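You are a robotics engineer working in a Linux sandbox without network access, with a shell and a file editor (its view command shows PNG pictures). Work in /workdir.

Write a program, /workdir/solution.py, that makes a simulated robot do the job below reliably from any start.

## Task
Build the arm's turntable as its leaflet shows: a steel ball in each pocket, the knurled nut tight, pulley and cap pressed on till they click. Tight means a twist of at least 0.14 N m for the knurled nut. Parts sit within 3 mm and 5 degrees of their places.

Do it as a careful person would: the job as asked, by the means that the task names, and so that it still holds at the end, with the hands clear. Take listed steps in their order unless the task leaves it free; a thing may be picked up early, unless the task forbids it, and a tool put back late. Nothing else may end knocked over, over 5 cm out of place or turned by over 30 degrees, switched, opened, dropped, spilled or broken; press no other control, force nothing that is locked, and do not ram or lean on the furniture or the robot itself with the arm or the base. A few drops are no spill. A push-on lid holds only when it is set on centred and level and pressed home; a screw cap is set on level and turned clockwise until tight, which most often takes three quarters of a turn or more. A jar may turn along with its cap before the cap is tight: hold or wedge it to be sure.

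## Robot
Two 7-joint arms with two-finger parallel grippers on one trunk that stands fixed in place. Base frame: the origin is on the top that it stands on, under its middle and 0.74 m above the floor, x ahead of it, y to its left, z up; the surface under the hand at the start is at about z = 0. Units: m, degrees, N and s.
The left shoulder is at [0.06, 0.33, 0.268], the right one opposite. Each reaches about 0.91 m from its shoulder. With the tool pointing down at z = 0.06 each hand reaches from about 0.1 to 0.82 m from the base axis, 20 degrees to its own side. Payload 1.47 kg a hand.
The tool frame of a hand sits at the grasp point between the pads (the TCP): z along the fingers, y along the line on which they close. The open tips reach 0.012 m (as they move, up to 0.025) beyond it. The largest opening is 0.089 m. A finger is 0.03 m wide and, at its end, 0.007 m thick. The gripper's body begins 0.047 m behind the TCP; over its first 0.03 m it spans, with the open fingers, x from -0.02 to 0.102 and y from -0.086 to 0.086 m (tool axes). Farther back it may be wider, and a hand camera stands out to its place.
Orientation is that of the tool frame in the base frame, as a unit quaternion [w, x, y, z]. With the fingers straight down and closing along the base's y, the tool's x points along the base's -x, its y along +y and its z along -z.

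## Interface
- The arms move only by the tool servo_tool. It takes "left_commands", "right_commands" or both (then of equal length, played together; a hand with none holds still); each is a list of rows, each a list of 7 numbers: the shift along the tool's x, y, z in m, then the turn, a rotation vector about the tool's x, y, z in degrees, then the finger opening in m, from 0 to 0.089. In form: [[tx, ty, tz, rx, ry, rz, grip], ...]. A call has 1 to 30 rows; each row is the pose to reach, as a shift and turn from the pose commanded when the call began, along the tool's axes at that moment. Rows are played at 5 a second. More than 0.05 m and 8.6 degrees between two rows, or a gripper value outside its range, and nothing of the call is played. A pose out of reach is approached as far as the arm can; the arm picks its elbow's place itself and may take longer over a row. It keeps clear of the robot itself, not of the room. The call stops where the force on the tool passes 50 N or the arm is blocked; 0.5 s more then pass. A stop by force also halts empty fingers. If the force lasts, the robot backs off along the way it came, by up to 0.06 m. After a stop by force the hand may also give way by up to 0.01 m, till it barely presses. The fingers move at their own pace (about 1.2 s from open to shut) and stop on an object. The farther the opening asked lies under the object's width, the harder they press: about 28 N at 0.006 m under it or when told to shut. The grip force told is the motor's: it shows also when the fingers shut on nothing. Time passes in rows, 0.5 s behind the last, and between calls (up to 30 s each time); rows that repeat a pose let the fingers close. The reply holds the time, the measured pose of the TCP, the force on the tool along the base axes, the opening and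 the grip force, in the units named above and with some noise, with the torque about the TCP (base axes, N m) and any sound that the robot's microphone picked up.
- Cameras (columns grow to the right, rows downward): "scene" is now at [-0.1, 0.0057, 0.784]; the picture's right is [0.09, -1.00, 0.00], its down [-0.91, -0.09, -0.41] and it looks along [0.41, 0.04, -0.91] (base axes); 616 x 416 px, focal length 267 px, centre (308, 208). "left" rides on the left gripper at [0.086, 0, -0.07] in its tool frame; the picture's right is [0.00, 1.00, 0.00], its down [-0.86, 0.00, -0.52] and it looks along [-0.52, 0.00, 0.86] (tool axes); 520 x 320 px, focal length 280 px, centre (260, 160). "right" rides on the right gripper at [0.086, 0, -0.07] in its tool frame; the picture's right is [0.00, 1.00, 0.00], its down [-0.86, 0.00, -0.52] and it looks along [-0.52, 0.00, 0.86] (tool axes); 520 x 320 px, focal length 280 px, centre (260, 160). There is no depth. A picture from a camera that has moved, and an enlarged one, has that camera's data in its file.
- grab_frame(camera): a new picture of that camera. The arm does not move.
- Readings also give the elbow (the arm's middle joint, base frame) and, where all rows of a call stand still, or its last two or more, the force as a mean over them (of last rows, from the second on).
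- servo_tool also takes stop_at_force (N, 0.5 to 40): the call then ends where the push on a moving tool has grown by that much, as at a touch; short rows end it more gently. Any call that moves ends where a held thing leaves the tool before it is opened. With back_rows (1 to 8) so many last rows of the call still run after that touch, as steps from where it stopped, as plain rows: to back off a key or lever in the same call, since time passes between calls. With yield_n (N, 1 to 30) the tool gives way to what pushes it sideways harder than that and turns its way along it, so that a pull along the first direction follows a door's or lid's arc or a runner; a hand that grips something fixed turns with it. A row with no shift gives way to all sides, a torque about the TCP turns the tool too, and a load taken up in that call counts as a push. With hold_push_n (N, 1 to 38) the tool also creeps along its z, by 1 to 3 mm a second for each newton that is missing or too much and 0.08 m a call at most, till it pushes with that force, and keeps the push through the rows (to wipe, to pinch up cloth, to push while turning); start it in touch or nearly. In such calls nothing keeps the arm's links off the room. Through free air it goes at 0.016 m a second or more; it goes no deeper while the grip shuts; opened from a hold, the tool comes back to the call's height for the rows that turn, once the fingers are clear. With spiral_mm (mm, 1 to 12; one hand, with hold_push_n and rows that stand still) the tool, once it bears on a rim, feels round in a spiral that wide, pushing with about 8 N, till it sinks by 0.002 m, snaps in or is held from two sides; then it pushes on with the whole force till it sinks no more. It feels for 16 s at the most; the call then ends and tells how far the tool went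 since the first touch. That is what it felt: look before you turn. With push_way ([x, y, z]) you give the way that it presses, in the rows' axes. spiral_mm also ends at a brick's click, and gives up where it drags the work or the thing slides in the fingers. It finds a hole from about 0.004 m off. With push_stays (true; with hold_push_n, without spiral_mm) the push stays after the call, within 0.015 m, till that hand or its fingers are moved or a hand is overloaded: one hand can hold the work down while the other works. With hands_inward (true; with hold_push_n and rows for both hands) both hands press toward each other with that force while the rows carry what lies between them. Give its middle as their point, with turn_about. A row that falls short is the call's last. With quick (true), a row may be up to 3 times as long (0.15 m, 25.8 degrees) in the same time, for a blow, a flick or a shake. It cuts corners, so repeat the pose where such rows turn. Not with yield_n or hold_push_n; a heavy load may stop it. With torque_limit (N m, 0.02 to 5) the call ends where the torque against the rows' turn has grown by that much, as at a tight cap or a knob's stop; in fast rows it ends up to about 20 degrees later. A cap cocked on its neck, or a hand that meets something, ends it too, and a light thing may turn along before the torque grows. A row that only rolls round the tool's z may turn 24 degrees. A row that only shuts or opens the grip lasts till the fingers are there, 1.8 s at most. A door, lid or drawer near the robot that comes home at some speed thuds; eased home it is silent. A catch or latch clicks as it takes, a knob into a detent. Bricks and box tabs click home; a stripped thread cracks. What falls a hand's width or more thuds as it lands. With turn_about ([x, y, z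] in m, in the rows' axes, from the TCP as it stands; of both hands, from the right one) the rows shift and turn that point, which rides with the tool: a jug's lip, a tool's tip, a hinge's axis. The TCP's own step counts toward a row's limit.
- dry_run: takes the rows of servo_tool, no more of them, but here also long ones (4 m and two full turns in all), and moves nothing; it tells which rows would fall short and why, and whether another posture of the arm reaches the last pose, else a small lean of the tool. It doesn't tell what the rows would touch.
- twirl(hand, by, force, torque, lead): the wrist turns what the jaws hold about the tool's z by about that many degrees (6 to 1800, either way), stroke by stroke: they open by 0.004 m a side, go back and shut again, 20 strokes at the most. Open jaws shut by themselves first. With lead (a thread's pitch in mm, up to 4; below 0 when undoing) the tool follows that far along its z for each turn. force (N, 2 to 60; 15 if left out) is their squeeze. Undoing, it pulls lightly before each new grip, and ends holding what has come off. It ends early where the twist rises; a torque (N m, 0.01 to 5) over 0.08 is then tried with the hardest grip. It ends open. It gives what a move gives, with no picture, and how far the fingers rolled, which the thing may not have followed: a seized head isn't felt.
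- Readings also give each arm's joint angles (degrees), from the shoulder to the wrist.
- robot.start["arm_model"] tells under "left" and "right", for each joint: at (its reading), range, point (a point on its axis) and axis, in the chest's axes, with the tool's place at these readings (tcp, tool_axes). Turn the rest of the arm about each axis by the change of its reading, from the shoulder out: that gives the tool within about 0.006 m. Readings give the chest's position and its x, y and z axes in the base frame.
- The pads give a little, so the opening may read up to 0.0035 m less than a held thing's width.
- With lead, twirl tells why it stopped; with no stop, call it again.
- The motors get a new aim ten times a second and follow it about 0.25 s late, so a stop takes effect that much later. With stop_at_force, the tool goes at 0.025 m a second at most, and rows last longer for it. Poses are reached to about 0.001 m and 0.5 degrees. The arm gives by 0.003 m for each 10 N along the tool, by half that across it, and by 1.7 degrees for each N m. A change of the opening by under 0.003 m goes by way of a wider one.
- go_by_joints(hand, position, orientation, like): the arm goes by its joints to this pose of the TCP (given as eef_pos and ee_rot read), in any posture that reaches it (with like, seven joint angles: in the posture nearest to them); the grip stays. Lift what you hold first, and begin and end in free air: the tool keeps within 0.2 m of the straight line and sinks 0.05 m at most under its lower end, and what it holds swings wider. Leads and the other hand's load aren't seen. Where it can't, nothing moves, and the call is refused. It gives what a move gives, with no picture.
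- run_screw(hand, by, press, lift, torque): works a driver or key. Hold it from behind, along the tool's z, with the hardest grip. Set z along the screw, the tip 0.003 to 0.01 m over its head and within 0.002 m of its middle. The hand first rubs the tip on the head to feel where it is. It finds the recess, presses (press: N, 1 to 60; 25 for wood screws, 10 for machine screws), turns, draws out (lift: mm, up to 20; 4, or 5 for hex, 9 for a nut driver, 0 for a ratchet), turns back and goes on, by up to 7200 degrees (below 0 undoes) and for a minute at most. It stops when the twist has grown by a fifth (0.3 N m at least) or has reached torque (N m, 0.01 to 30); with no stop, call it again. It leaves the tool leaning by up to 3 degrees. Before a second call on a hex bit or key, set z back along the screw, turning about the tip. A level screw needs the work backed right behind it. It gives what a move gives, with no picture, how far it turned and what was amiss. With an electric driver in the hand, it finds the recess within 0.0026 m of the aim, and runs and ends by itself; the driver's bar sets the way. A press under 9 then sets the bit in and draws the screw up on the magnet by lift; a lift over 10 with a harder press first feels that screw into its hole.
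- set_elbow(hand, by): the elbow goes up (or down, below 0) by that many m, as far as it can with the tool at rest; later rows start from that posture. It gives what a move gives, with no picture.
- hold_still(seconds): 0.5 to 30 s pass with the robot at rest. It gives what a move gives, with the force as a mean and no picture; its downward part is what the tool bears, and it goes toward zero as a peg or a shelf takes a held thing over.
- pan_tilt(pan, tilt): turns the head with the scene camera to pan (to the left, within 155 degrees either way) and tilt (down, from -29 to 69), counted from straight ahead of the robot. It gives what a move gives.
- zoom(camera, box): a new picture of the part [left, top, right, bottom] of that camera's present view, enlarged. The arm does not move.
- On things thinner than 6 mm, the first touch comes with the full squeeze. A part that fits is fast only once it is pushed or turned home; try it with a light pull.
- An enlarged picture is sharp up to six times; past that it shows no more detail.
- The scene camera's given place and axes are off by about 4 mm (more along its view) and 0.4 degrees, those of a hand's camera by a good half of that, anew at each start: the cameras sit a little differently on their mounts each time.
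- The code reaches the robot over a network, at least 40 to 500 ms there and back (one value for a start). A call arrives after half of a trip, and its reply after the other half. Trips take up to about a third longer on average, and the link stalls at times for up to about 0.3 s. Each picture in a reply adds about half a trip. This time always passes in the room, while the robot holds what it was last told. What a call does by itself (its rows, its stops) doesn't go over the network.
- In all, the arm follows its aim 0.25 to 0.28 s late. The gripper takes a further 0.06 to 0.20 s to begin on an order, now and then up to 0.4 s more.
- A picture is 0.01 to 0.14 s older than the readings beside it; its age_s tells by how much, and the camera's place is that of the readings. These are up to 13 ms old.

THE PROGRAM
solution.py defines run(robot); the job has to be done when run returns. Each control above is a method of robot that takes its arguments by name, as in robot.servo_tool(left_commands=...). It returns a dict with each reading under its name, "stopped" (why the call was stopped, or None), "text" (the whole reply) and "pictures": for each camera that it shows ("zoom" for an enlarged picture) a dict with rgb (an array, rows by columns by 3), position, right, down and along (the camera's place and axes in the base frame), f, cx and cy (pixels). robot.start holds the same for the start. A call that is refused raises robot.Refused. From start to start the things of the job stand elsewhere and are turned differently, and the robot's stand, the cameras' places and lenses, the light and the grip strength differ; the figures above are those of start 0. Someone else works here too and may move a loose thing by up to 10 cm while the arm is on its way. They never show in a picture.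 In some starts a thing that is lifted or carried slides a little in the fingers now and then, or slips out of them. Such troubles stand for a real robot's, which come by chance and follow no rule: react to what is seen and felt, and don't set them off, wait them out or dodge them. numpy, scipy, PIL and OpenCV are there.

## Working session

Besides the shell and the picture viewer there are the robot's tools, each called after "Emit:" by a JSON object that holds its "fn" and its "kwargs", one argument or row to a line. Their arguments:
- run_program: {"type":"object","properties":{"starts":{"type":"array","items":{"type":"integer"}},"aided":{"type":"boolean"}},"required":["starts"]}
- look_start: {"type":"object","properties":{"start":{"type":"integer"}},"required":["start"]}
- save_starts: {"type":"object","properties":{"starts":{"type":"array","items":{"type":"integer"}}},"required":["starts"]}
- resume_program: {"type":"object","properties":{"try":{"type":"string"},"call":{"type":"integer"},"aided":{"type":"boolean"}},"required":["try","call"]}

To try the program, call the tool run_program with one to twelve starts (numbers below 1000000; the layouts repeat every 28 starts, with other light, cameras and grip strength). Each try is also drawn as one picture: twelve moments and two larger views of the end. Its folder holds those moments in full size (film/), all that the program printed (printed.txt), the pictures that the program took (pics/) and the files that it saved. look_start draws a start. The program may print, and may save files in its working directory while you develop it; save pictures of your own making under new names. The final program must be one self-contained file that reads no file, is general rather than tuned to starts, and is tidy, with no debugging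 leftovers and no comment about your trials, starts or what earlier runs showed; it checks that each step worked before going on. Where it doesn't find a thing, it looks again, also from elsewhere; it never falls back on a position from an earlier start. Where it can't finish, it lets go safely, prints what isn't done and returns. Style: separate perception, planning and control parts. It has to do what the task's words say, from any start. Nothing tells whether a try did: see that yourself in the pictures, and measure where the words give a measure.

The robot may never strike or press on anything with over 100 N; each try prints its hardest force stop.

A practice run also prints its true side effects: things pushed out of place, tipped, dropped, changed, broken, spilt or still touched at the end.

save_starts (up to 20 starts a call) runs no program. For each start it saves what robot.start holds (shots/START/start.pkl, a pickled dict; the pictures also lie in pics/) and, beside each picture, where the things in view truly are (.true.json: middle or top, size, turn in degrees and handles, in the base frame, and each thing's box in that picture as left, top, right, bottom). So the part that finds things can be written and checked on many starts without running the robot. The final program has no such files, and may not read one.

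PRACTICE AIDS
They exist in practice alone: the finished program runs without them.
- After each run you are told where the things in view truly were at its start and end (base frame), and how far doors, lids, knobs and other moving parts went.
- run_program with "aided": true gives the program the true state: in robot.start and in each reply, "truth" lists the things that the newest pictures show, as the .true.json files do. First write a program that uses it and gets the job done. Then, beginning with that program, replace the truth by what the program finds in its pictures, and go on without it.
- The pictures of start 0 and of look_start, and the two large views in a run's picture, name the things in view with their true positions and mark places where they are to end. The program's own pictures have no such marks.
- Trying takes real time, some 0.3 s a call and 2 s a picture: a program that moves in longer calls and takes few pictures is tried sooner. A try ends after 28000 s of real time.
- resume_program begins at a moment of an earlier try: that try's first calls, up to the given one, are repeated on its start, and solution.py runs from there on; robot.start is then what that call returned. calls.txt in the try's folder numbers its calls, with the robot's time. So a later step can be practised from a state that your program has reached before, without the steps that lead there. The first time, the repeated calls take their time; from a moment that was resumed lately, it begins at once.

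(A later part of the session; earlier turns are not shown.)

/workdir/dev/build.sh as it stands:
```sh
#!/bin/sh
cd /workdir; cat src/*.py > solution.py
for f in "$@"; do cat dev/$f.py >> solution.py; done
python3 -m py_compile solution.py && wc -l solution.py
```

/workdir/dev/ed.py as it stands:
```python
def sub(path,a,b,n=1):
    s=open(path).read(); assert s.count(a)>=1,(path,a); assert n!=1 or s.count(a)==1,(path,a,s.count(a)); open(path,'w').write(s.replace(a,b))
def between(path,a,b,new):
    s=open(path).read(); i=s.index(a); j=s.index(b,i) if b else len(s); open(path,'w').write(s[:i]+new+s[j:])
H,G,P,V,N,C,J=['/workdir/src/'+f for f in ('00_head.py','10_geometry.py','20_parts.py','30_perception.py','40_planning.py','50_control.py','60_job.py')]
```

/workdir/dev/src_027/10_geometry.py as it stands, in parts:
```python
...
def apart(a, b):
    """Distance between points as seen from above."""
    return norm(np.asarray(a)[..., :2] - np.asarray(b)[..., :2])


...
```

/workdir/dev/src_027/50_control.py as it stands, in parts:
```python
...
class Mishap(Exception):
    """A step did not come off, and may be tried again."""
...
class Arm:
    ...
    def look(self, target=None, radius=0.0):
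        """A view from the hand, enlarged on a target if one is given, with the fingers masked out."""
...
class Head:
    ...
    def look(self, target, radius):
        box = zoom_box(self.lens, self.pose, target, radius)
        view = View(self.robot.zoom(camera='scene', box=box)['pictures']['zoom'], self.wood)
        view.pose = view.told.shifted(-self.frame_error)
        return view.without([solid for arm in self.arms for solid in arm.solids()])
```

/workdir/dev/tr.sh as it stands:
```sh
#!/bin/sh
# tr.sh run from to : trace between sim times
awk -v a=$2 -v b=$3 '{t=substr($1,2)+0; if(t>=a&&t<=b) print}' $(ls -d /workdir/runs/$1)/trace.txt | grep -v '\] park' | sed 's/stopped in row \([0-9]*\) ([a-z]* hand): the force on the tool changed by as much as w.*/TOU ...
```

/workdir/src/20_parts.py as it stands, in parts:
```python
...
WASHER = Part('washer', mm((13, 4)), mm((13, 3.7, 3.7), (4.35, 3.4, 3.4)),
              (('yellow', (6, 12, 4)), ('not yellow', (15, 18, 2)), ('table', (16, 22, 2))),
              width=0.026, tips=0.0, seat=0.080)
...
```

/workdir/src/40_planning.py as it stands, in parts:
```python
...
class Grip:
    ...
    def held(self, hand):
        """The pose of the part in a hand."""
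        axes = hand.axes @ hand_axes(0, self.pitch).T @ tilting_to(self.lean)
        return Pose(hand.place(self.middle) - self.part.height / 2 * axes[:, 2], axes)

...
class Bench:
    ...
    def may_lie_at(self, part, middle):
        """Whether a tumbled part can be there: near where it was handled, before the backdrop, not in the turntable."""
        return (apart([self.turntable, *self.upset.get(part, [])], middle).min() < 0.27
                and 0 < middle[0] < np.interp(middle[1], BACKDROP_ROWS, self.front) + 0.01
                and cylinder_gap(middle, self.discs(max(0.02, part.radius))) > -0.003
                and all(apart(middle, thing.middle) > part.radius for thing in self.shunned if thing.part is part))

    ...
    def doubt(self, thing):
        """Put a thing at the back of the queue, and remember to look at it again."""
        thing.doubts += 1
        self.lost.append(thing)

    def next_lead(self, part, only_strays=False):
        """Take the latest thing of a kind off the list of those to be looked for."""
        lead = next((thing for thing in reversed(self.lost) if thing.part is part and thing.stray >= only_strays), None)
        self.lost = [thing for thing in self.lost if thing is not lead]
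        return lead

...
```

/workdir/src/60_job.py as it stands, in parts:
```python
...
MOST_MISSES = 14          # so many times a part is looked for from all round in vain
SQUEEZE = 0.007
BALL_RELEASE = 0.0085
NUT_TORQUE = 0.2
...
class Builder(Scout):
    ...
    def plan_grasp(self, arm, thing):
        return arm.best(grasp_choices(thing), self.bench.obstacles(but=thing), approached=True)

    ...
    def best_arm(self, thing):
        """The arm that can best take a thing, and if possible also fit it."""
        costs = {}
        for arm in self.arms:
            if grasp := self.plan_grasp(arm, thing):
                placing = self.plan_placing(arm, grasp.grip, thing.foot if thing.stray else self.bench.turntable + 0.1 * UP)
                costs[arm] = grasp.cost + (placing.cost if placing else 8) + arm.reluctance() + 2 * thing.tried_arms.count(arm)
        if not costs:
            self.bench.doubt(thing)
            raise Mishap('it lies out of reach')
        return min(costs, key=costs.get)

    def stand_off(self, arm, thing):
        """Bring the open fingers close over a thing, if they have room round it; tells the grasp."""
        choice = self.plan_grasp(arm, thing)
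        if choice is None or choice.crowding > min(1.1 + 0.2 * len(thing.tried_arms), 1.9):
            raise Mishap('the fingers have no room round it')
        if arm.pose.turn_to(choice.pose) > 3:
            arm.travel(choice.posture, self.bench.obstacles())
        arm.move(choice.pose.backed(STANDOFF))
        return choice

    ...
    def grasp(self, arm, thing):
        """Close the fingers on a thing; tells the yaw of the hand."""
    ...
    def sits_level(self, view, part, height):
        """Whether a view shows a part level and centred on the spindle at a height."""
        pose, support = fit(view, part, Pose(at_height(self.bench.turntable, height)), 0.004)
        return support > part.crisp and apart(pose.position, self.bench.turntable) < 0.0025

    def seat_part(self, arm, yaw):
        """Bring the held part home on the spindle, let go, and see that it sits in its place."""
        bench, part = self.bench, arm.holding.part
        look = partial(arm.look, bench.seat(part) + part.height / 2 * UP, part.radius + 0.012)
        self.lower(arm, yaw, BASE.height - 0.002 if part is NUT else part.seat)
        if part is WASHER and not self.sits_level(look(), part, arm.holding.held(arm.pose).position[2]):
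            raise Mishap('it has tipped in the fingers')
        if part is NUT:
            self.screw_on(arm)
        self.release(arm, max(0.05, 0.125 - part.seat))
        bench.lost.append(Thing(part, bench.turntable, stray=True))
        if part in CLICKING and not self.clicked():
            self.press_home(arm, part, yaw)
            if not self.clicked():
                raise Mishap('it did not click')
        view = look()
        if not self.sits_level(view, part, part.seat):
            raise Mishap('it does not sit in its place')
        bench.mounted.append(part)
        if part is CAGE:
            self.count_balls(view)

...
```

```bash
cd /workdir/dev; cat > e.py <<'E'
from ed import *
sub(N,"and all(apart(middle, thing.middle) > part.radius for thing in self.shunned if thing.part is part))",
      "and sum(apart(middle, thing.middle) < part.radius for thing in self.shunned if thing.part is part) < 2)")
sub(N,'''    def next_lead(self''','''    def shun(self, thing):
        """Note that no hand can take a thing; if it is found so once more, it is taken for a look-alike."""
        self.doubt(thing)
        self.shunned.append(thing)
        if thing.stray:
            self.things.remove(thing)

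    def next_lead(self''')
sub(J,"""            if grasp := self.plan_grasp(arm, thing):
""","""            grasp = self.plan_grasp(arm, thing)
            if grasp and (grasp.crowding < MOST_CROWDING or not thing.stray):
""")
sub(J,"""            self.bench.doubt(thing)
            raise Mishap('it lies out of reach')""","""            self.bench.shun(thing)
            raise Mishap('it lies out of reach')""")
sub(J,"len(thing.tried_arms), 1.9)","len(thing.tried_arms), MOST_CROWDING)")
sub(J,"SQUEEZE = 0.007\n","MOST_CROWDING = 1.9       # up to this, a grasp is tried by touch\nSQUEEZE = 0.007\n")
E
python3 e.py; cd ..; dev/tr.sh 029_start122 930 1130 200 | grep -vE 'go_by|plan_grasp|studs' | head -120
```

```text
[933s c456]   servo r 12  [475.7,-482.9,63.8] [75,21] F [0.2,-0.4,0.3] o 25 16 
[938s c457]   servo r 20 {'stop_at_force': 3} [475,-483.6,28.9] [75,21] F [0.2,-0.6,1.2] o 25 16.4 TOUCH row 20
[939s c458]   servo r 1  [475,-483.6,28.9] [75,21] F [-0.2,-0.9,-0.2] o 32.2 0.1 
[940s c459]   servo r 4  [474.1,-483.3,79] [75,21] F [0.7,-0.2,1.2] o 32.2 0 
[940s c459] grasp right washer
[945s c461]   servo r 3  [473.9,-483.2,134.8] [75,21] F [0.1,0.4,0.4] o 32.2 0.1 
[948s c463]   servo r 1  [475,-483.9,135] [90,0] F [-0.4,-0.9,-0.1] o 32.2 0.1 
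[948s c464]   pic 142 {'camera': 'right','box': [131,40,391,200]}
[948s c464]   detect [('washer',474,-484,1)]
[948s c464]   fit washer at [474,-484.9,0] shift [0,-0.4] support 0.64 err[-1,0.1,0] z0 tilt0
[951s c465]   servo r 4  [474.7,-483.5,64.5] [90,0] F [-0.2,0.3,0.7] o 32.2 0 
[951s c466]   pic 143 {'camera': 'right','box': [190,121,333,209]}
[951s c466]   fit washer at [474.6,-485.5,0] shift [0.6,-0.6] support 1.15 err[-0.4,-0.5,0] z0 tilt0
[957s c468]   servo r 21 {'stop_at_force': 3} [474.3,-484.5,24.9] [90,0] F [-0.3,0.1,0.5] o 32.2 0.7 TOUCH row 21
[959s c469]   servo r 1  [474.2,-484.5,25.3] [90,0] F [-0.5,0.2,-0.1] o 26.1 17 
[959s c470]   pic 144 {'camera': 'right','box': [190,174,330,260]}
[959s c470]   fit washer at [474.2,-485.3,-0.1] shift [-0.1,-0.2] support 0.95 err[0.2,-0.3,-0.1] z0 tilt0
[959s c470]   inspect_grip ([0.1,-0.2,23.4],'was',[0,-0,23.4])
[962s c472]   servo r 9 {'stop_at_force': 12} [473.9,-483.9,60.3] [90,0] F [-0.6,0,-0.7] o 26.1 16.6 
[962s c472] bring_over_spindle right
[967s c474]   servo r 16  [314.3,-408.1,131.7] [60,-0] F [-0.2,0.4,0.1] o 26.1 16.7 
[967s c475]   pic 145 {'camera': 'right','box': [65,23,454,262]}
[967s c475]   fit platter at [314.6,-409,35] shift [0,-0.5] support 1.82 err[-0.4,-1,0] z0.035 tilt0
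[968s c476]   servo r 2  [314.4,-408.1,131.6] [60,-0] F [-0.2,0,0.3] o 26.1 16.9 
[968s c477]   pic 146 {'camera': 'right','box': [190,174,329,260]}
[968s c477]   fit washer at [314.1,-409.3,106.5] shift [0,0] support 1.12 err[0.1,-1.3,0.5] z0.106 tilt0
[968s c477]   inspect_grip ([0.1,-0.2,23.4],'was',[0.1,-0.2,23.4])
[968s c477] seat_part right 
[972s c478]   servo r 15 {'stop_at_force': 4} [314.5,-408.2,115.3] [60,-0] F [0.5,0.8,0.4] o 26.1 17 TOUCH row 11
[977s c479]   servo r 5 {'hold_push_n': 8,'spiral_mm': 2} [314.7,-407.7,99.7] [60,-0] F [0.2,0.2,0.5] o 26.1 16 the right tool went since the first touch: [-0.0004,0.0005,-0.0053] stopped in row 5 (ri
[977s c480]   pic 147 {'camera': 'right','box': [164,168,355,285]}
[977s c480]   fit washer at [317.4,-403.8,74.6] shift [2.8,4.9] support 0.39 err[2.4,4.2,-5.4] z0.08 tilt0
[977s c480] PRINT washer: it has tipped in the fingers
[977s c480] clear_hands
[981s c482]   servo r 10 {'stop_at_force': 12} [314.9,-408.1,135.4] [60,-0] F [0.4,0.3,-0.8] o 26.1 16 
[981s c482] set_down right
[981s c483]   pic 148 {'camera': 'scene','box': [125,96,435,305]}
[990s c485]   servo r 15  [450.3,-358.3,60.3] [90,0] F [0.3,-0.2,-0.2] o 26.1 16 
[995s c486]   servo r 20 {'stop_at_force': 3} [449.8,-357.9,25.1] [90,0] F [-0.7,0.2,-0.4] o 26.1 16.4 TOUCH row 20
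[996s c487]   servo r 1  [449.8,-357.9,25] [90,0] F [-0.1,0,-0.3] o 32.6 0.1 
[998s c488]   servo r 4  [449.9,-357.7,74.6] [90,0] F [0.4,-0.4,0.1] o 32.6 0 
[998s c488] grasp right washer
[1004s c490]   servo r 3  [449.7,-356.9,134.9] [90,0] F [0.8,0.3,0.1] o 32.6 0 
[1007s c492]   servo r 1  [449.8,-358.4,134.8] [90,0] F [-0.3,0.1,0.1] o 31.4 0 
[1007s c493]   pic 149 {'camera': 'right','box': [129,39,390,199]}
[1007s c493]   detect [('washer',450,-359,1)]
[1007s c493]   fit washer at [450,-358.7,0] shift [0,0] support 0.63 err[0,-0.7,0] z0 tilt0
[1010s c494]   servo r 4  [450.1,-357.4,64.5] [90,-0] F [0.1,-0.1,-0.6] o 31.4 0 
[1010s c495]   pic 150 {'camera': 'right','box': [188,122,331,210]}
[1010s c495]   fit washer at [450,-359.1,0] shift [0,-0.4] support 1.08 err[0,-1.1,0] z0 tilt0
[1016s c497]   servo r 21 {'stop_at_force': 3} [450.4,-358.5,24.9] [90,0] F [0.3,0.2,0.2] o 31.4 0.1 TOUCH row 21
[1018s c498]   servo r 1  [450.4,-358.4,25.2] [90,0] F [-1,-0.8,0.9] o 26 17.3 
[1018s c499]   pic 151 {'camera': 'right','box': [190,175,330,260]}
[1018s c499]   fit washer at [450.4,-358.9,-0.2] shift [0.2,-0.1] support 0.91 err[0.4,-0.9,-0.2] z0 tilt0
[1018s c499]   inspect_grip ([-0.3,-0.1,23.4],'was',[-0.1,0,23.4])
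[1022s c501]   servo r 9 {'stop_at_force': 12} [450.6,-357.6,59.7] [90,0] F [0.7,-0.4,-0.9] o 26 17.1 
[1022s c501] bring_over_spindle right
[1026s c503]   servo r 15  [314.6,-408.6,130.7] [105,0] F [-0.5,-0.2,0.6] o 26 16.2 
[1026s c504]   pic 152 {'camera': 'right','box': [63,22,454,263]}
[1026s c504]   fit platter at [315,-408.7,35] shift [0.3,-0] support 1.83 err[-0,-0.7,0] z0.035 tilt0
[1028s c505]   servo r 2  [314.7,-408.5,130.7] [105,-0] F [0.1,-0.1,0.5] o 26 16.2 
[1028s c506]   pic 153 {'camera': 'right','box': [190,175,329,261]}
[1028s c506]   fit washer at [314.5,-409.1,105.5] shift [0,0] support 1.17 err[-0.5,-1.1,0.5] z0.105 tilt0
[1028s c506]   inspect_grip ([-0.3,-0.1,23.4],'was',[-0.3,-0.1,23.4])
[1028s c506] seat_part right 
[1031s c507]   servo r 14 {'stop_at_force': 4} [314.7,-408.9,115.4] [105,0] F [0.9,-0.1,-0.4] o 26 16.5 TOUCH row 10
[1034s c508]   servo r 5 {'hold_push_n': 8,'spiral_mm': 2} [315,-408.9,102.4] [105,0] F [0.2,-0.4,-0.3] o 25.6 15.6 the right tool went since the first touch: [-0.0001,0,-0.0124] stopped in row 5 (rig
[1034s c509]   pic 154 {'camera': 'right','box': [166,166,353,281]}
[1034s c509]   fit washer at [313.8,-405.5,77.1] shift [-1,3.2] support 0.58 err[-1.2,2.5,-2.9] z0.08 tilt0
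[1034s c509] PRINT washer: it has tipped in the fingers
[1034s c509] clear_hands
[1037s c511]   servo r 9 {'stop_at_force': 12} [315.4,-408.9,137] [105,0] F [0.3,-0.2,-0.4] o 25.6 15.4 
[1037s c511] set_down right
[1037s c512]   pic 155 {'camera': 'scene','box': [125,96,435,305]}
[1045s c514]   servo r 15  [450.9,-358.3,60.7] [90,0] F [-0.4,0.3,0.1] o 25.6 15.6 
[1050s c515]   servo r 20 {'stop_at_force': 3} [449.5,-358.1,25.3] [90,0] F [0.2,-0.1,-0.6] o 25.6 16 TOUCH row 20
[1052s c516]   servo r 1  [449.5,-358,25.3] [90,0] F [-0.6,0.4,-0.7] o 32.9 0 
[1054s c517]   servo r 4  [450.6,-358,75.9] [90,0] F [0.2,-0.4,0.1] o 32.9 0 
[1054s c517] grasp right washer
[1059s c519]   servo r 3  [450.5,-358.2,135.3] [90,0] F [0.6,0.5,-0.3] o 32.9 0.1 
[1062s c521]   servo r 1  [449.9,-358,134.6] [75,0] F [0.6,0,-1] o 32.9 0.2 
[1062s c522]   pic 156 {'camera': 'right','box': [129,39,391,199]}
[1062s c522]   detect [('washer',450,-358,1)]
[1062s c522]   fit washer at [449.6,-357.7,0] shift [-0.4,0] support 0.63 err[0.6,-0.7,0] z0 tilt0
[1065s c523]   servo r 4  [449.1,-356.7,64] [75,0] F [-0.1,0.2,0.2] o 32.9 0.1 
[1065s c524]   pic 157 {'camera': 'right','box': [188,123,331,211]}
[1065s c524]   fit washer at [449.4,-358.1,0] shift [-0.2,-0.4] support 1.1 err[0.4,-1.1,0] z0 tilt0
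[1071s c526]   servo r 21 {'stop_at_force': 3} [449.5,-357,24.8] [75,0] F [-0.2,-0.6,-0.3] o 32.9 0.1 TOUCH row 21
[1073s c527]   servo r 1  [449.5,-357.1,25.2] [75,0] F [0.3,-0.2,0.2] o 26 16.1 
[1073s c528]   pic 158 {'camera': 'right','box': [190,174,330,260]}
[1073s c528]   fit washer at [449.6,-357.9,-0.2] shift [-0.2,-0.2] support 0.93 err[-0.4,-0.9,-0.2] z0 tilt0
[1073s c528]   inspect_grip ([0.1,-0.2,23.6],'was',[-0.1,-0,23.6])
[1076s c530]   servo r 9 {'stop_at_force': 12} [449.1,-357.4,60] [75,0] F [0.7,-0.4,0.6] o 26 16.9 
[1076s c530] bring_over_spindle right
[1080s c532]   servo r 16  [315.2,-407.5,131.8] [30,0] F [-0.7,1.1,-0.3] o 26 16.4 
[1080s c533]   pic 159 {'camera': 'right','box': [65,20,455,260]}
[1080s c533]   fit platter at [314.3,-408.7,35] shift [-0.5,0] support 1.81 err[-0.7,-0.7,0] z0.035 tilt0
[1082s c534]   servo r 2  [315.3,-407.5,131.8] [30,0] F [-0.1,0,0.6] o 26 16.2 
[1082s c535]   pic 160 {'camera': 'right','box': [190,174,329,260]}
[1082s c535]   fit washer at [315,-408.2,106.4] shift [-0,0.1] support 1.12 err[0,-0.2,-0.6] z0.107 tilt0
[1082s c535]   inspect_grip ([0.1,-0.1,23.6],'was',[0.1,-0.2,23.6])
[1082s c535] seat_part right 
[1087s c536]   servo r 15 {'stop_at_force': 4} [314.8,-407.7,105.5] [30,0] F [0.1,-0.2,1.9] o 26 16.5 TOUCH row 15
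[1087s c537]   pic 161 {'camera': 'right','box': [167,160,351,273]}
[1087s c537]   fit washer at [314.5,-408.8,80] shift [-0,-0.1] support 0.68 err[-0.5,-0.8,-0] z0.08 tilt0
[1088s c538]   servo r 1  [314.8,-407.7,105.5] [30,0] F [-0.7,0,0] o 32.7 0.1 
[1090s c539]   servo r 4  [314.9,-408.3,155.5] [30,0] F [-0.6,-0.3,-0.3] o 32.7 0.1 
[1090s c540]   pic 162 {'camera': 'right','box': [193,117,329,201]}
[1090s c540]   fit washer at [314.5,-408.8,80] shift [-0.1,-0.1] support 0.73 err[-0.5,-0.8,0] z0.08 tilt0
[1090s c540] grasp right knurled nut
[1098s c542]   servo r 1  [426.1,-570.4,138.6] [45,-0] F [0.7,0.4,0.2] o 44.1 0.1 
[1098s c543]   pic 163 {'camera': 'right','box': [124,34,397,202]}
[1098s c543]   detect [('nut',426,-573,1)]
[1098s c543]   fit knurled nut at [426.8,-572.2,0] shift [0.8,0.4] support 0.83 err[-0.2,-0.2,0] z0 tilt0
[1102s c544]   servo r 4  [426.3,-572.2,68.5] [45,-0] F [-1.1,-0.4,-0.5] o 44.1 0 
[1102s c545]   pic 164 {'camera': 'right','box': [179,115,341,215]}
[1102s c545]   fit knurled nut at [427.2,-572.2,0] shift [0.4,0] support 1.16 err[0.2,-0.2,0] z0 tilt0
[1107s c547]   servo r 20 {'stop_at_force': 3} [427.7,-571.9,28.4] [45,-0] F [-0.1,-0.1,0.3] o 44.1 0 
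[1109s c548]   servo r 1  [427.8,-571.9,28.7] [45,-0] F [0.4,0.2,0.2] o 33.1 17.1 
[1109s c549]   pic 165 {'camera': 'right','box': [172,172,348,280]}
```

```bash
cd /workdir/dev; cat > e.py <<'E'
from ed import *
sub(J,"""        if part is WASHER and not self.sits_level(look(), part, arm.holding.held(arm.pose).position[2]):
""","""        if part is WASHER and not self.sits_level(look(), part, max(arm.holding.held(arm.pose).position[2], part.seat)):
""")
E
python3 e.py; ./build.sh trace drop; cd ..; dev/tr.sh 029_start118 180 200 200 | grep -vE 'go_by|studs' | head -40;  dev/tr.sh 029_start124 90 112 200 | grep -vE 'go_by|studs' | head -40
```

```text
2215 solution.py
[184s c93]   servo r 1  [162.3,-9.5,134.5] [165,21] F [-0.1,-0.4,0] o 28.6 0.1 
[184s c94]   pic 32 {'camera': 'right','box': [137,28,382,179]}
[184s c94]   detect [('ball',124,-2,0.73)]
[184s c94]   fit steel ball at [123.1,1.5,0] shift [-0.4,3.2] support 0.64 err[-0.9,-0.5,0] z0 tilt0
[184s c94]   plan_grasp ('right',[123.1,1.5,0],(165,21,0,[6.4,0,21.2],2.91,0.32))
[188s c95]   servo r 4  [137.2,-4.3,67.5] [165,21] F [-0.6,-0.6,-0.7] o 28.6 0 
[188s c96]   pic 33 {'camera': 'right','box': [195,109,318,185]}
[188s c96]   fit steel ball at [123.5,0.8,0] shift [0.4,-0.7] support 1.07 err[-0.5,-1.2,0] z0 tilt0
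[191s c98]   servo r 20 {'stop_at_force': 3} [132.3,-1.5,51.8] [165,21] F [-0.5,0,0.4] o 28.6 0.1 TOUCH row 11
[191s c98] PRINT steel ball: the fingers met something on the way down
[191s c98] clear_hands
[192s c99]   servo r 1  [132.4,-1.4,51.8] [165,21] F [0.4,0.3,0.4] o 35.6 0 
[194s c101]   servo r 3  [151.4,-4.4,98.1] [165,21] F [-0.2,0.2,1.1] o 35.6 0 
[194s c101]   plan_grasp ('left',[309.5,101.3,0],(165,0,0,[0,0,20.8],0.58,0))
[194s c101]   plan_grasp ('right',[309.5,101.3,0],(150,0,0,[0,0,20.8],0.15,0))
[194s c101] grasp right steel ball
[194s c101]   plan_grasp ('right',[309.5,101.3,0],(150,0,0,[0,0,20.8],0.15,0))
[198s c103]   servo r 2  [152.7,-4.9,132] [165,21] F [-0.4,-0.3,0.9] o 35.6 0 
[94s c37]   servo r 1  [210.8,162.7,143.4] [150,-0] F [0.4,0,0] o 54.1 0.1 
[94s c38]   pic 20 {'camera': 'right','box': [24,0,496,290]}
[94s c38]   detect [('cage',205,166,0.97)]
[94s c38]   fit ball cage at [203.9,166.7,0] shift [-1.1,0.7] support 1.66 err[0.9,-0.3,0] z0 tilt0
[94s c38]   plan_grasp ('right',[203.9,166.7,0],(135,0,0,[-8,0,24.7],0.99,0))
[102s c40]   servo r 4  [209.8,162.7,72.8] [135,-0] F [-0.3,-0.6,0.3] o 54.1 0.1 
[102s c41]   pic 21 {'camera': 'right','box': [44,36,478,303]}
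[102s c41]   fit ball cage at [203.6,166.8,0] shift [-0.3,0.1] support 1.39 err[0.6,-0.2,0] z0 tilt0
[108s c43]   servo r 21 {'stop_at_force': 3} [209.9,161.4,32.2] [135,-0] F [0.6,0,-0.4] o 54.1 0.1 
[110s c44]   servo r 1  [209.9,161.4,32.1] [135,-0] F [-0.3,-0.3,0] o 36.8 0 
[110s c44] PRINT ball cage: the fingers did not close on it
[110s c44] clear_hands
[111s c45]   servo r 1  [209.8,161.4,32.1] [135,-0] F [-0.1,0,-0.6] o 44 0.2 
```

Emit:
{"fn": "run_program", "kwargs": {
  "starts": [141,142,143,144,145,147,149,151],
  "aided": true
}}

```text
start 141: the program ran to its end; ended at 1720 s after 749 calls; force stops 0; side effects: none; picture: runs/030_start141/film.png
truly, at the start (base frame, m): turntable base middle [0.336, 0.039, 0.046], turned 167.0 degrees; ball cage middle [0.266, 0.234, 0.009], turned 164.0 degrees; steel ball middle [0.16, -0.091, 0.01], turned -53.0 degrees; steel ball middle [0.093, -0.112, 0.01], turned -37.0 degrees; steel ball middle [0.238, -0.291, 0.01], turned -16.0 degrees; steel ball middle [0.448, -0.222, 0.01], turned -39.0 degrees; steel ball middle [0.171, 0.018, 0.01], turned -14.0 degrees; steel ball middle [0.51, -0.154, 0.01], turned -83.0 degrees; steel ball middle [0.188, -0.28, 0.01], turned 42.0 degrees; steel ball middle [0.222, 0.033, 0.01], turned 60.0 degrees; steel ball middle [0.213, -0.098, 0.01], turned -6.0 degrees; steel ball middle [0.432, -0.128, 0.01], turned 25.0 degrees; platter middle [0.554, 0.224, 0.014], turned 157.0 degrees; sealed bearing middle [0.417, -0.303, 0.005], turned 49.0 degrees; nylon spacer middle [0.251, -0.071, 0.007], turned -3.0 degrees; brass washer middle [0.317, -0.219, 0.006], turned -85.0 degrees
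truly, at the end (base frame, m): turntable base middle [0.355, -0.021, 0.046], turned 167.0 degrees; ball cage middle [0.354, -0.021, 0.025], turned 136.0 degrees; steel ball middle [0.362, -0.071, 0.025], turned -59.0 degrees; steel ball middle [0.377, 0.026, 0.025], turned -68.0 degrees; steel ball middle [0.406, -0.028, 0.025], turned 39.0 degrees; platter middle [0.355, -0.021, 0.049], turned 156.0 degrees; sealed bearing middle [0.355, -0.021, 0.062], turned 118.0 degrees; nylon spacer middle [0.354, -0.021, 0.074], turned 13.0 degrees; brass washer middle [0.354, -0.021, 0.082], turned -114.0 degrees; toothed pulley middle [0.355, -0.021, 0.05], turned 170.0 degrees; knurled nut middle [0.355, -0.021, 0.096], turned 139.0 degrees; encoder cap middle [0.355, -0.021, 0.107], turned -103.0 degrees; terminal block middle [0.32, 0.42, 0.011], turned -90.0 degrees; terminal block middle [0.392, 0.42, 0.011], turned -90.0 degrees; red fuse middle [0.308, 0.355, 0.019], turned -90.0 degrees; yellow fuse middle [0.25, 0.355, 0.019], turned -90.0 degrees
[105] ball cage: DROP
[281] steel ball: DROP
[764] bearing: DROP
[1006] knurled nut: DROP
[1502] encoder cap: DROP
[1713] The turntable is built.

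start 142: the program ran to its end; ended at 1144 s after 543 calls; force stops 0; side effects: none; picture: runs/030_start142/film.png
truly, at the start (base frame, m): turntable base middle [0.323, -0.02, 0.046], turned -90.0 degrees; ball cage middle [0.215, 0.196, 0.009], turned 155.0 degrees; steel ball middle [0.339, 0.112, 0.01], turned 130.0 degrees; steel ball middle [0.325, -0.175, 0.014], turned 103.0 degrees; steel ball middle [0.432, -0.178, 0.01], turned -68.0 degrees; steel ball middle [0.187, -0.256, 0.01], turned 12.0 degrees; steel ball middle [0.404, -0.342, 0.01], turned 11.0 degrees; steel ball middle [0.451, -0.321, 0.01], turned -137.0 degrees; steel ball middle [0.404, 0.164, 0.01], turned 164.0 degrees; platter middle [0.569, 0.227, 0.014], turned -4.0 degrees; sealed bearing middle [0.483, -0.08, 0.005], turned -144.0 degrees; nylon spacer middle [0.087, -0.119, 0.007], turned 28.0 degrees; brass washer middle [0.379, -0.193, 0.006], turned -93.0 degrees; toothed pulley middle [0.47, 0.106, 0.007], turned -90.0 degrees; knurled nut middle [0.482, -0.223, 0.011], turned -165.0 degrees; encoder cap middle [0.489, -0.172, 0.007], turned 170.0 degrees
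truly, at the end (base frame, m): turntable base middle [0.323, -0.02, 0.046], turned -90.0 degrees; ball cage middle [0.323, -0.02, 0.025], turned 154.0 degrees; steel ball middle [0.375, -0.012, 0.025], turned 115.0 degrees; steel ball middle [0.347, -0.066, 0.025], turned 132.0 degrees; steel ball middle [0.288, -0.057, 0.025], turned -37.0 degrees; steel ball middle [0.316, -0.072, 0.025], turned 73.0 degrees; steel ball middle [0.277, 0.003, 0.025], turned 104.0 degrees; platter middle [0.323, -0.02, 0.049], turned 70.0 degrees; sealed bearing middle [0.323, -0.02, 0.062], turned -133.0 degrees; nylon spacer middle [0.322, -0.02, 0.074], turned 0.0 degrees; brass washer middle [0.323, -0.02, 0.082], turned -48.0 degrees; toothed pulley middle [0.323, -0.02, 0.05], turned -119.0 degrees; knurled nut middle [0.323, -0.02, 0.096], turned 0.0 degrees; encoder cap middle [0.323, -0.02, 0.106], turned -147.0 degrees; terminal block middle [0.32, 0.42, 0.011], turned -90.0 degrees; terminal block middle [0.392, 0.42, 0.011], turned -90.0 degrees
[571] bearing: DROP
[672] spacer: DROP
[745] washer: the fingers did not close on it
[806] washer: the right arm was stopped in row 10 (right hand): the held thing left the tool; the commanded pose is now the measured one
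[1073] encoder cap: DROP
[1140] The turntable is built.

start 143: the program ran to its end; ended at 1019 s after 493 calls; force stops 0; side effects: none; picture: runs/030_start143/film.png
truly, at the start (base frame, m): turntable base middle [0.191, -0.017, 0.046], turned -3.0 degrees; ball cage middle [0.28, 0.211, 0.009], turned 19.0 degrees; steel ball middle [0.374, 0.043, 0.01], turned -69.0 degrees; steel ball middle [0.087, -0.075, 0.01], turned -157.0 degrees; steel ball middle [0.138, -0.241, 0.01], turned -64.0 degrees; steel ball middle [0.255, -0.309, 0.01], turned -52.0 degrees; steel ball middle [0.231, 0.094, 0.01], turned 59.0 degrees; steel ball middle [0.274, -0.135, 0.014], turned 85.0 degrees; steel ball middle [0.33, 0.023, 0.01], turned 12.0 degrees; steel ball middle [0.292, -0.029, 0.01], turned -145.0 degrees; steel ball middle [0.244, -0.391, 0.01], turned -73.0 degrees; steel ball middle [0.201, -0.158, 0.01], turned 48.0 degrees; platter middle [0.458, 0.199, 0.014], turned -86.0 degrees; sealed bearing middle [0.494, -0.035, 0.005], turned 80.0 degrees; nylon spacer middle [0.343, -0.043, 0.007], turned -53.0 degrees; brass washer middle [0.358, -0.184, 0.006], turned -84.0 degrees
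truly, at the end (base frame, m): turntable base middle [0.19, -0.017, 0.046], turned -3.0 degrees; ball cage middle [0.19, -0.016, 0.025], turned 33.0 degrees; steel ball middle [0.146, -0.045, 0.025], turned -40.0 degrees; steel ball middle [0.21, 0.032, 0.025], turned 73.0 degrees; steel ball middle [0.171, -0.065, 0.025], turned 175.0 degrees; steel ball middle [0.176, 0.035, 0.025], turned 43.0 degrees; steel ball middle [0.234, 0.011, 0.025], turned -128.0 degrees; steel ball middle [0.242, -0.018, 0.025], turned 92.0 degrees; platter middle [0.19, -0.017, 0.049], turned 1.0 degrees; sealed bearing middle [0.191, -0.017, 0.062], turned 116.0 degrees; nylon spacer middle [0.191, -0.017, 0.074], turned -23.0 degrees; brass washer middle [0.19, -0.017, 0.082], turned -70.0 degrees; toothed pulley middle [0.19, -0.017, 0.05], turned 45.0 degrees; knurled nut middle [0.19, -0.017, 0.096], turned 93.0 degrees; encoder cap middle [0.19, -0.017, 0.106], turned -154.0 degrees; terminal block middle [0.32, 0.42, 0.011], turned -90.0 degrees
[584] bearing: DROP
[946] encoder cap: DROP
[1012] The turntable is built.

start 144: the program ran to its end; ended at 1161 s after 534 calls; force stops 0; side effects: none; picture: runs/030_start144/film.png
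truly, at the start (base frame, m): turntable base middle [0.18, 0.01, 0.046], turned 117.0 degrees; ball cage middle [0.166, 0.196, 0.009], turned -177.0 degrees; steel ball middle [0.474, -0.315, 0.01], turned -2.0 degrees; steel ball middle [0.149, -0.123, 0.01], turned 3.0 degrees; steel ball middle [0.352, -0.358, 0.01], turned -30.0 degrees; steel ball middle [0.48, -0.179, 0.01], turned -85.0 degrees; steel ball middle [0.373, 0.025, 0.01], turned 146.0 degrees; steel ball middle [0.449, -0.05, 0.01], turned 14.0 degrees; steel ball middle [0.281, -0.321, 0.01], turned 159.0 degrees; steel ball middle [0.35, -0.1, 0.01], turned -87.0 degrees; steel ball middle [0.236, -0.305, 0.01], turned -127.0 degrees; platter middle [0.509, 0.232, 0.014], turned -1.0 degrees; sealed bearing middle [0.324, 0.056, 0.005], turned -5.0 degrees; nylon spacer middle [0.438, -0.228, 0.007], turned -14.0 degrees; brass washer middle [0.36, -0.204, 0.007], turned -115.0 degrees; toothed pulley middle [0.475, 0.052, 0.007], turned 24.0 degrees
truly, at the end (base frame, m): turntable base middle [0.18, 0.01, 0.046], turned 117.0 degrees; ball cage middle [0.18, 0.01, 0.025], turned 163.0 degrees; steel ball middle [0.211, -0.033, 0.025], turned 27.0 degrees; steel ball middle [0.131, -0.008, 0.025], turned -76.0 degrees; steel ball middle [0.179, 0.062, 0.025], turned -136.0 degrees; steel ball middle [0.148, 0.052, 0.025], turned -76.0 degrees; steel ball middle [0.228, 0.027, 0.025], turned -56.0 degrees; steel ball middle [0.181, -0.041, 0.025], turned -90.0 degrees; platter middle [0.18, 0.011, 0.049], turned 9.0 degrees; sealed bearing middle [0.18, 0.011, 0.062], turned -8.0 degrees; nylon spacer middle [0.18, 0.011, 0.074], turned 66.0 degrees; brass washer middle [0.18, 0.011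, 0.082], turned -84.0 degrees; toothed pulley middle [0.18, 0.011, 0.05], turned -22.0 degrees; knurled nut middle [0.18, 0.01, 0.096], turned 104.0 degrees; encoder cap middle [0.18, 0.011, 0.107], turned -94.0 degrees; terminal block middle [0.32, 0.42, 0.011], turned -90.0 degrees
[656] spacer: DROP
[852] knurled nut: DROP
[1088] encoder cap: DROP
[1155] The turntable is built.

start 145: the program ran to its end; ended at 1516 s after 773 calls; force stops 0; side effects: none; picture: runs/030_start145/film.png
truly, at the start (base frame, m): turntable base middle [0.224, -0.016, 0.046], turned 61.0 degrees; ball cage middle [0.222, 0.17, 0.009], turned 84.0 degrees; steel ball middle [0.478, -0.146, 0.01], turned -32.0 degrees; steel ball middle [0.407, -0.282, 0.01], turned -117.0 degrees; steel ball middle [0.451, -0.092, 0.01], turned 141.0 degrees; steel ball middle [0.411, 0.135, 0.01], turned -81.0 degrees; steel ball middle [0.395, -0.385, 0.01], turned -76.0 degrees; steel ball middle [0.495, -0.022, 0.01], turned 65.0 degrees; platter middle [0.567, 0.23, 0.014], turned -77.0 degrees; sealed bearing middle [0.318, -0.352, 0.005], turned -67.0 degrees; nylon spacer middle [0.48, 0.116, 0.007], turned -106.0 degrees; brass washer middle [0.269, -0.179, 0.006], turned -126.0 degrees; toothed pulley middle [0.461, 0.047, 0.007], turned -77.0 degrees; knurled nut middle [0.354, -0.014, 0.011], turned 175.0 degrees; encoder cap middle [0.496, -0.206, 0.007], turned -169.0 degrees; turntable leaflet middle [0.641, -0.122, 0.133], turned -89.0 degrees
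truly, at the end (base frame, m): turntable base middle [0.224, -0.016, 0.046], turned 61.0 degrees; ball cage middle [0.223, -0.016, 0.025], turned 99.0 degrees; steel ball middle [0.261, -0.053, 0.025], turned -111.0 degrees; steel ball middle [0.231, -0.068, 0.025], turned 28.0 degrees; steel ball middle [0.172, -0.008, 0.025], turned -26.0 degrees; steel ball middle [0.177, -0.04, 0.025], turned -174.0 degrees; steel ball middle [0.187, 0.02, 0.025], turned -85.0 degrees; platter middle [0.223, -0.017, 0.049], turned 14.0 degrees; sealed bearing middle [0.224, -0.017, 0.062], turned 78.0 degrees; nylon spacer middle [0.223, -0.016, 0.074], turned -29.0 degrees; brass washer middle [0.223, -0.017, 0.082], turned -18.0 degrees; toothed pulley middle [0.223, -0.017, 0.05], turned -116.0 degrees; knurled nut middle [0.224, -0.016, 0.096], turned -36.0 degrees; encoder cap middle [0.224, -0.017, 0.107], turned -167.0 degrees; terminal block middle [0.32, 0.42, 0.011], turned -90.0 degrees; terminal block middle [0.392, 0.42, 0.011], turned -90.0 degrees
[433] steel ball: DROP
[502] steel ball: the fingers met something on the way down
[526] steel ball: the fingers met something on the way down
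[542] steel ball: the fingers met something on the way down
[647] pulley: DROP
[765] bearing: DROP
[845] spacer: DROP
[926] washer: it did not come up with the hand
[981] washer: it did not come up with the hand
[1029] washer: it did not come up with the hand
[1328] encoder cap: DROP
[1510] The turntable is built.

start 147: the program ran to its end; ended at 1060 s after 502 calls; force stops 0; side effects: none; picture: runs/030_start147/film.png
truly, at the start (base frame, m): turntable base middle [0.305, -0.024, 0.046], turned 11.0 degrees; ball cage middle [0.329, 0.221, 0.009], turned 39.0 degrees; steel ball middle [0.321, 0.089, 0.01], turned -80.0 degrees; steel ball middle [0.461, -0.217, 0.01], turned -158.0 degrees; steel ball middle [0.146, -0.048, 0.01], turned -42.0 degrees; steel ball middle [0.292, -0.195, 0.015], turned 72.0 degrees; steel ball middle [0.266, 0.092, 0.01], turned 31.0 degrees; steel ball middle [0.461, -0.067, 0.01], turned -9.0 degrees; steel ball middle [0.43, -0.126, 0.01], turned -82.0 degrees; steel ball middle [0.209, -0.033, 0.01], turned -73.0 degrees; steel ball middle [0.148, -0.116, 0.01], turned -48.0 degrees; steel ball middle [0.195, -0.08, 0.01], turned -84.0 degrees; platter middle [0.605, 0.219, 0.014], turned -50.0 degrees; sealed bearing middle [0.359, -0.331, 0.005], turned -150.0 degrees; nylon spacer middle [0.182, -0.35, 0.007], turned 114.0 degrees; brass washer middle [0.356, -0.171, 0.006], turned -113.0 degrees
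truly, at the end (base frame, m): turntable base middle [0.305, -0.024, 0.046], turned 11.0 degrees; ball cage middle [0.305, -0.024, 0.025], turned -19.0 degrees; steel ball middle [0.275, -0.068, 0.025], turned -66.0 degrees; steel ball middle [0.354, -0.041, 0.025], turned -37.0 degrees; steel ball middle [0.256, -0.039, 0.025], turned 85.0 degrees; steel ball middle [0.354, -0.008, 0.025], turned 17.0 degrees; steel ball middle [0.336, 0.018, 0.025], turned 37.0 degrees; steel ball middle [0.305, -0.076, 0.025], turned -60.0 degrees; platter middle [0.305, -0.024, 0.049], turned -120.0 degrees; sealed bearing middle [0.305, -0.024, 0.062], turned -27.0 degrees; nylon spacer middle [0.305, -0.024, 0.074], turned 119.0 degrees; brass washer middle [0.305, -0.024, 0.082], turned 158.0 degrees; toothed pulley middle [0.305, -0.024, 0.05], turned 48.0 degrees; knurled nut middle [0.305, -0.024, 0.096], turned -163.0 degrees; encoder cap middle [0.305, -0.024, 0.106], turned -120.0 degrees; terminal block middle [0.32, 0.42, 0.011], turned -90.0 degrees
[226] steel ball: DROP
[636] spacer: it was not where it had been seen
[657] spacer: its outline does not show where it should
[1054] The turntable is built.

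start 149: the program ran to its end; ended at 1093 s after 548 calls; force stops 0; side effects: none; picture: runs/030_start149/film.png
truly, at the start (base frame, m): turntable base middle [0.326, -0.032, 0.046], turned -92.0 degrees; ball cage middle [0.25, 0.171, 0.009], turned 171.0 degrees; steel ball middle [0.203, -0.28, 0.01], turned 171.0 degrees; steel ball middle [0.324, -0.167, 0.014], turned -54.0 degrees; steel ball middle [0.499, -0.004, 0.01], turned 20.0 degrees; steel ball middle [0.437, -0.145, 0.01], turned 73.0 degrees; steel ball middle [0.124, -0.19, 0.01], turned 96.0 degrees; steel ball middle [0.485, -0.168, 0.01], turned 74.0 degrees; platter middle [0.52, 0.242, 0.014], turned -11.0 degrees; sealed bearing middle [0.484, -0.318, 0.005], turned -140.0 degrees; nylon spacer middle [0.45, -0.062, 0.007], turned -163.0 degrees; brass washer middle [0.272, -0.174, 0.006], turned -90.0 degrees; toothed pulley middle [0.482, 0.069, 0.007], turned -8.0 degrees; knurled nut middle [0.379, -0.329, 0.011], turned -106.0 degrees; encoder cap middle [0.512, -0.105, 0.007], turned 18.0 degrees; turntable leaflet middle [0.647, -0.099, 0.133], turned -90.0 degrees
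truly, at the end (base frame, m): turntable base middle [0.326, -0.032, 0.046], turned -93.0 degrees; ball cage middle [0.327, -0.032, 0.025], turned 125.0 degrees; steel ball middle [0.359, 0.01, 0.025], turned -22.0 degrees; steel ball middle [0.296, -0.074, 0.025], turned -39.0 degrees; steel ball middle [0.326, -0.084, 0.025], turned 28.0 degrees; steel ball middle [0.358, -0.074, 0.025], turned 60.0 degrees; platter middle [0.326, -0.032, 0.049], turned -10.0 degrees; sealed bearing middle [0.326, -0.032, 0.062], turned 139.0 degrees; nylon spacer middle [0.327, -0.032, 0.074], turned 167.0 degrees; brass washer middle [0.326, -0.032, 0.082], turned -150.0 degrees; toothed pulley middle [0.326, -0.032, 0.05], turned -39.0 degrees; knurled nut middle [0.326, -0.032, 0.096], turned 101.0 degrees; encoder cap middle [0.326, -0.032, 0.106], turned 24.0 degrees; terminal block middle [0.32, 0.42, 0.011], turned -90.0 degrees; terminal block middle [0.392, 0.42, 0.011], turned -90.0 degrees; red fuse middle [0.308, 0.355, 0.019], turned -90.0 degrees
[216] steel ball: DROP
[585] bearing: DROP
[970] encoder cap: DROP
[1088] The turntable is built.

start 151: the program ran to its end; ended at 1063 s after 498 calls; force stops 0; side effects: none; picture: runs/030_start151/film.png
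truly, at the start (base frame, m): turntable base middle [0.363, -0.437, 0.046], turned -86.0 degrees; ball cage middle [0.135, -0.175, 0.009], turned -62.0 degrees; steel ball middle [0.256, -0.408, 0.01], turned 10.0 degrees; steel ball middle [0.453, -0.561, 0.01], turned -132.0 degrees; steel ball middle [0.119, -0.671, 0.01], turned -44.0 degrees; steel ball middle [0.153, -0.714, 0.01], turned -123.0 degrees; steel ball middle [0.424, -0.604, 0.01], turned -104.0 degrees; steel ball middle [0.382, -0.299, 0.01], turned 128.0 degrees; steel ball middle [0.218, -0.507, 0.01], turned 90.0 degrees; steel ball middle [0.262, -0.766, 0.01], turned -23.0 degrees; steel ball middle [0.491, -0.667, 0.01], turned 151.0 degrees; steel ball middle [0.13, -0.402, 0.01], turned 111.0 degrees; platter middle [0.469, -0.165, 0.014], turned -18.0 degrees; sealed bearing middle [0.541, -0.306, 0.005], turned 101.0 degrees; nylon spacer middle [0.338, -0.322, 0.007], turned 173.0 degrees; brass washer middle [0.292, -0.601, 0.01], turned -116.0 degrees
truly, at the end (base frame, m): turntable base middle [0.363, -0.437, 0.046], turned -86.0 degrees; ball cage middle [0.363, -0.436, 0.025], turned -122.0 degrees; steel ball middle [0.336, -0.48, 0.025], turned 24.0 degrees; steel ball middle [0.359, -0.384, 0.025], turned 113.0 degrees; steel ball middle [0.367, -0.489, 0.025], turned 59.0 degrees; steel ball middle [0.313, -0.425, 0.025], turned 168.0 degrees; platter middle [0.363, -0.437, 0.049], turned -78.0 degrees; sealed bearing middle [0.363, -0.437, 0.062], turned 99.0 degrees; nylon spacer middle [0.363, -0.437, 0.074], turned 158.0 degrees; toothed pulley middle [0.363, -0.437, 0.05], turned -167.0 degrees; knurled nut middle [0.363, -0.437, 0.096], turned -122.0 degrees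; encoder cap middle [0.363, -0.437, 0.106], turned 125.0 degrees; pleated filter middle [0.368, 0.555, 0.012], turned -90.0 degrees; head body middle [0.338, 0.672, 0.047], turned -90.0 degrees; light ring middle [0.458, 0.635, 0.006], turned -90.0 degrees
[779] washer: the fingers met something on the way down
[1058] The turntable is built.
```

```bash
cd /workdir; grep -E 'fit (base|ball cage|platter) at \[3[2-7]|calibrate \[|PRINT|DROP|RECOG' runs/030_start141/trace.txt | sed 's/, /,/g' | cut -c1-150 | awk 'NR<16 || /PRINT|DROP|RECOG/' | head -70; python3 dev/wash.py 030
```

```text
[27s c16]   calibrate [0.5,0.8,1.4] [0.07,0.04,-0.12] [354.1,-20.8,0.3] 0.3 err[-0.9,0.2,0.3] z0.0 tilt0
[48s c28]   calibrate [0.2,-0.9,0.4] [-0.19,-0.11,0.01] [355.2,-20.1,-1.5] 0.15 err[0.2,0.9,-1.5] z0.0 tilt0
[100s c50]   fit base at [354.3,-20.0,0.0] shift [0.2,0.8] support 1.09 err[-0.7,1.0,0.0] z0.0 tilt0
[105s c53] DROP ball cage 3 [([-2.0,80.0,22.0],11)]
[105s c53] PRINT ball cage: DROP
[126s c68]   RECOGNISE ball cage 5 pics to 31 0.04 ([352.0,60.0,20.0],'tilt',11,'score',1.52,'stray') TRUE ([352.0,60.0,22.0],11)
[201s c102]   fit base at [354.3,-20.7,0.0] shift [0.0,-0.7] support 1.12 err[-0.7,0.3,0.0] z0.0 tilt0
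[204s c104]   fit ball cage at [354.3,-22.0,105.3] shift [-0.1,-0.2] support 1.64 err[0.3,-0.0,0.3] z0.105 tilt0
[220s c109]   fit ball cage at [354.0,-20.3,16.0] shift [-0.3,0.4] support 1.76 err[0.0,0.7,0.0] z0.016 tilt0
[246s c123]   fit ball cage at [354.1,-20.8,16.0] shift [-0.2,-0.1] support 1.0 err[0.1,0.2,0.0] z0.016 tilt0
[281s c141] DROP steel ball 56 [([-183.0,39.0,10.0],0),([-132.0,54.0,10.0],0),([-80.0,-32.0,10.0],0)]
[281s c141] PRINT steel ball: DROP
[291s c148]   fit ball cage at [354.0,-20.4,16.0] shift [-0.2,0.3] support 1.64 err[-0.0,0.6,0.0] z0.016 tilt0
[295s c151]   fit ball cage at [353.7,-20.2,16.0] shift [-0.4,0.4] support 1.66 err[-0.3,0.8,0.0] z0.016 tilt0
[302s c154]   fit ball cage at [354.0,-20.5,16.0] shift [0.1,-0.2] support 1.49 err[-0.0,0.5,0.0] z0.016 tilt0
[764s c373] DROP bearing 68 [([19.0,-91.0,5.0],0)]
[764s c373] PRINT bearing: DROP
[790s c388]   RECOGNISE bearing 5 pics to 101 0.04 ([372.0,-110.0,5.0],'tilt',0,'score',1.54,'') TRUE ([373.0,-111.0,5.0],0)
[1006s c491] DROP knurled nut 55 []
[1006s c491] PRINT knurled nut: DROP
[1029s c506]   RECOGNISE knurled nut 5 pics to 134 0.04 ([361.0,-109.0,11.0],'tilt',147,'score',1.14,'stray') TRUE []
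[1099s c535]   RECOGNISE knurled nut 5 pics to 140 0.04 ([496.0,56.0,17.0],'tilt',90,'score',1.23,'stray') TRUE []
[1164s c563]   RECOGNISE knurled nut 5 pics to 146 0.04 ([428.0,150.0,10.0],'tilt',148,'score',1.33,'stray') TRUE []
[1225s c589]   RECOGNISE knurled nut 5 pics to 152 0.04 ([347.0,154.0,17.0],'tilt',90,'score',1.22,'stray') TRUE []
[1284s c615]   RECOGNISE knurled nut 5 pics to 158 0.04 ([258.0,133.0,11.0],'tilt',0,'score',1.4,'') TRUE []
[1502s c654] DROP encoder cap 75 []
[1502s c654] PRINT encoder cap: DROP
[1524s c669]   RECOGNISE encoder cap 5 pics to 174 0.04 ([424.0,-88.0,5.0],'tilt',180,'score',1.27,'stray') TRUE []
[1592s c696]   RECOGNISE encoder cap 5 pics to 180 0.04 ([451.0,85.0,10.0],'tilt',89,'score',1.16,'stray') TRUE []
[1665s c726]   RECOGNISE encoder cap 5 pics to 186 0.04 ([372.0,134.0,7.0],'tilt',0,'score',1.5,'') TRUE []
[1713s c746] PRINT The turntable is built.
030_start141 y0 p-21 a-10.7 c0.28) z4.0/4 t0 o25.3 Fz 3.1:ok
030_start142 y315 p0 a0.0 c0.0) z4.0/4 t0 o18.7 Fz 0.6: the fingers did not close on it | y90 p21 a10.7 c0.34) z4.0/4 t0 o25.9 Fz 0.6: the right arm was stopped in ro
030_start143 y210 p0 a0.0 c0.43) z4.0/4 t0 o25.3 Fz -0.5:ok
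030_start144 y330 p0 a0.0 c0.08) z4.0/4 t4 o25.9 Fz 5.6:ok
030_start145 y180 p30 a10.8 c0.39) z4.0/4 t0 o23.4 Fz 3.5: it did not come up with the han | y180 p21 a10.7 c0.72) z4.0/4 t0 o24.9 Fz 3.8: it did not come up with the han | y90 p21 a10.7 c0.48) z4.0/4 t0 o25.4 Fz 1.5: it did not come up with the han | y60 p-12 a-10.7 c0.68) z4.0/4 t0 o26.1 Fz 0.5:ok
030_start147 y90 p-21 a-10.7 c0.32) z4.0/4 t0 o25.2 Fz 2.6:ok
030_start149 y90 p-21 a-10.7 c0.45) z4.0/4 t0 o26.1 Fz 2.5:ok
030_start151 y255 p0 a0.0 c0.0) z7.8/8 t0 o25.1 Fz 0.2:ok
```

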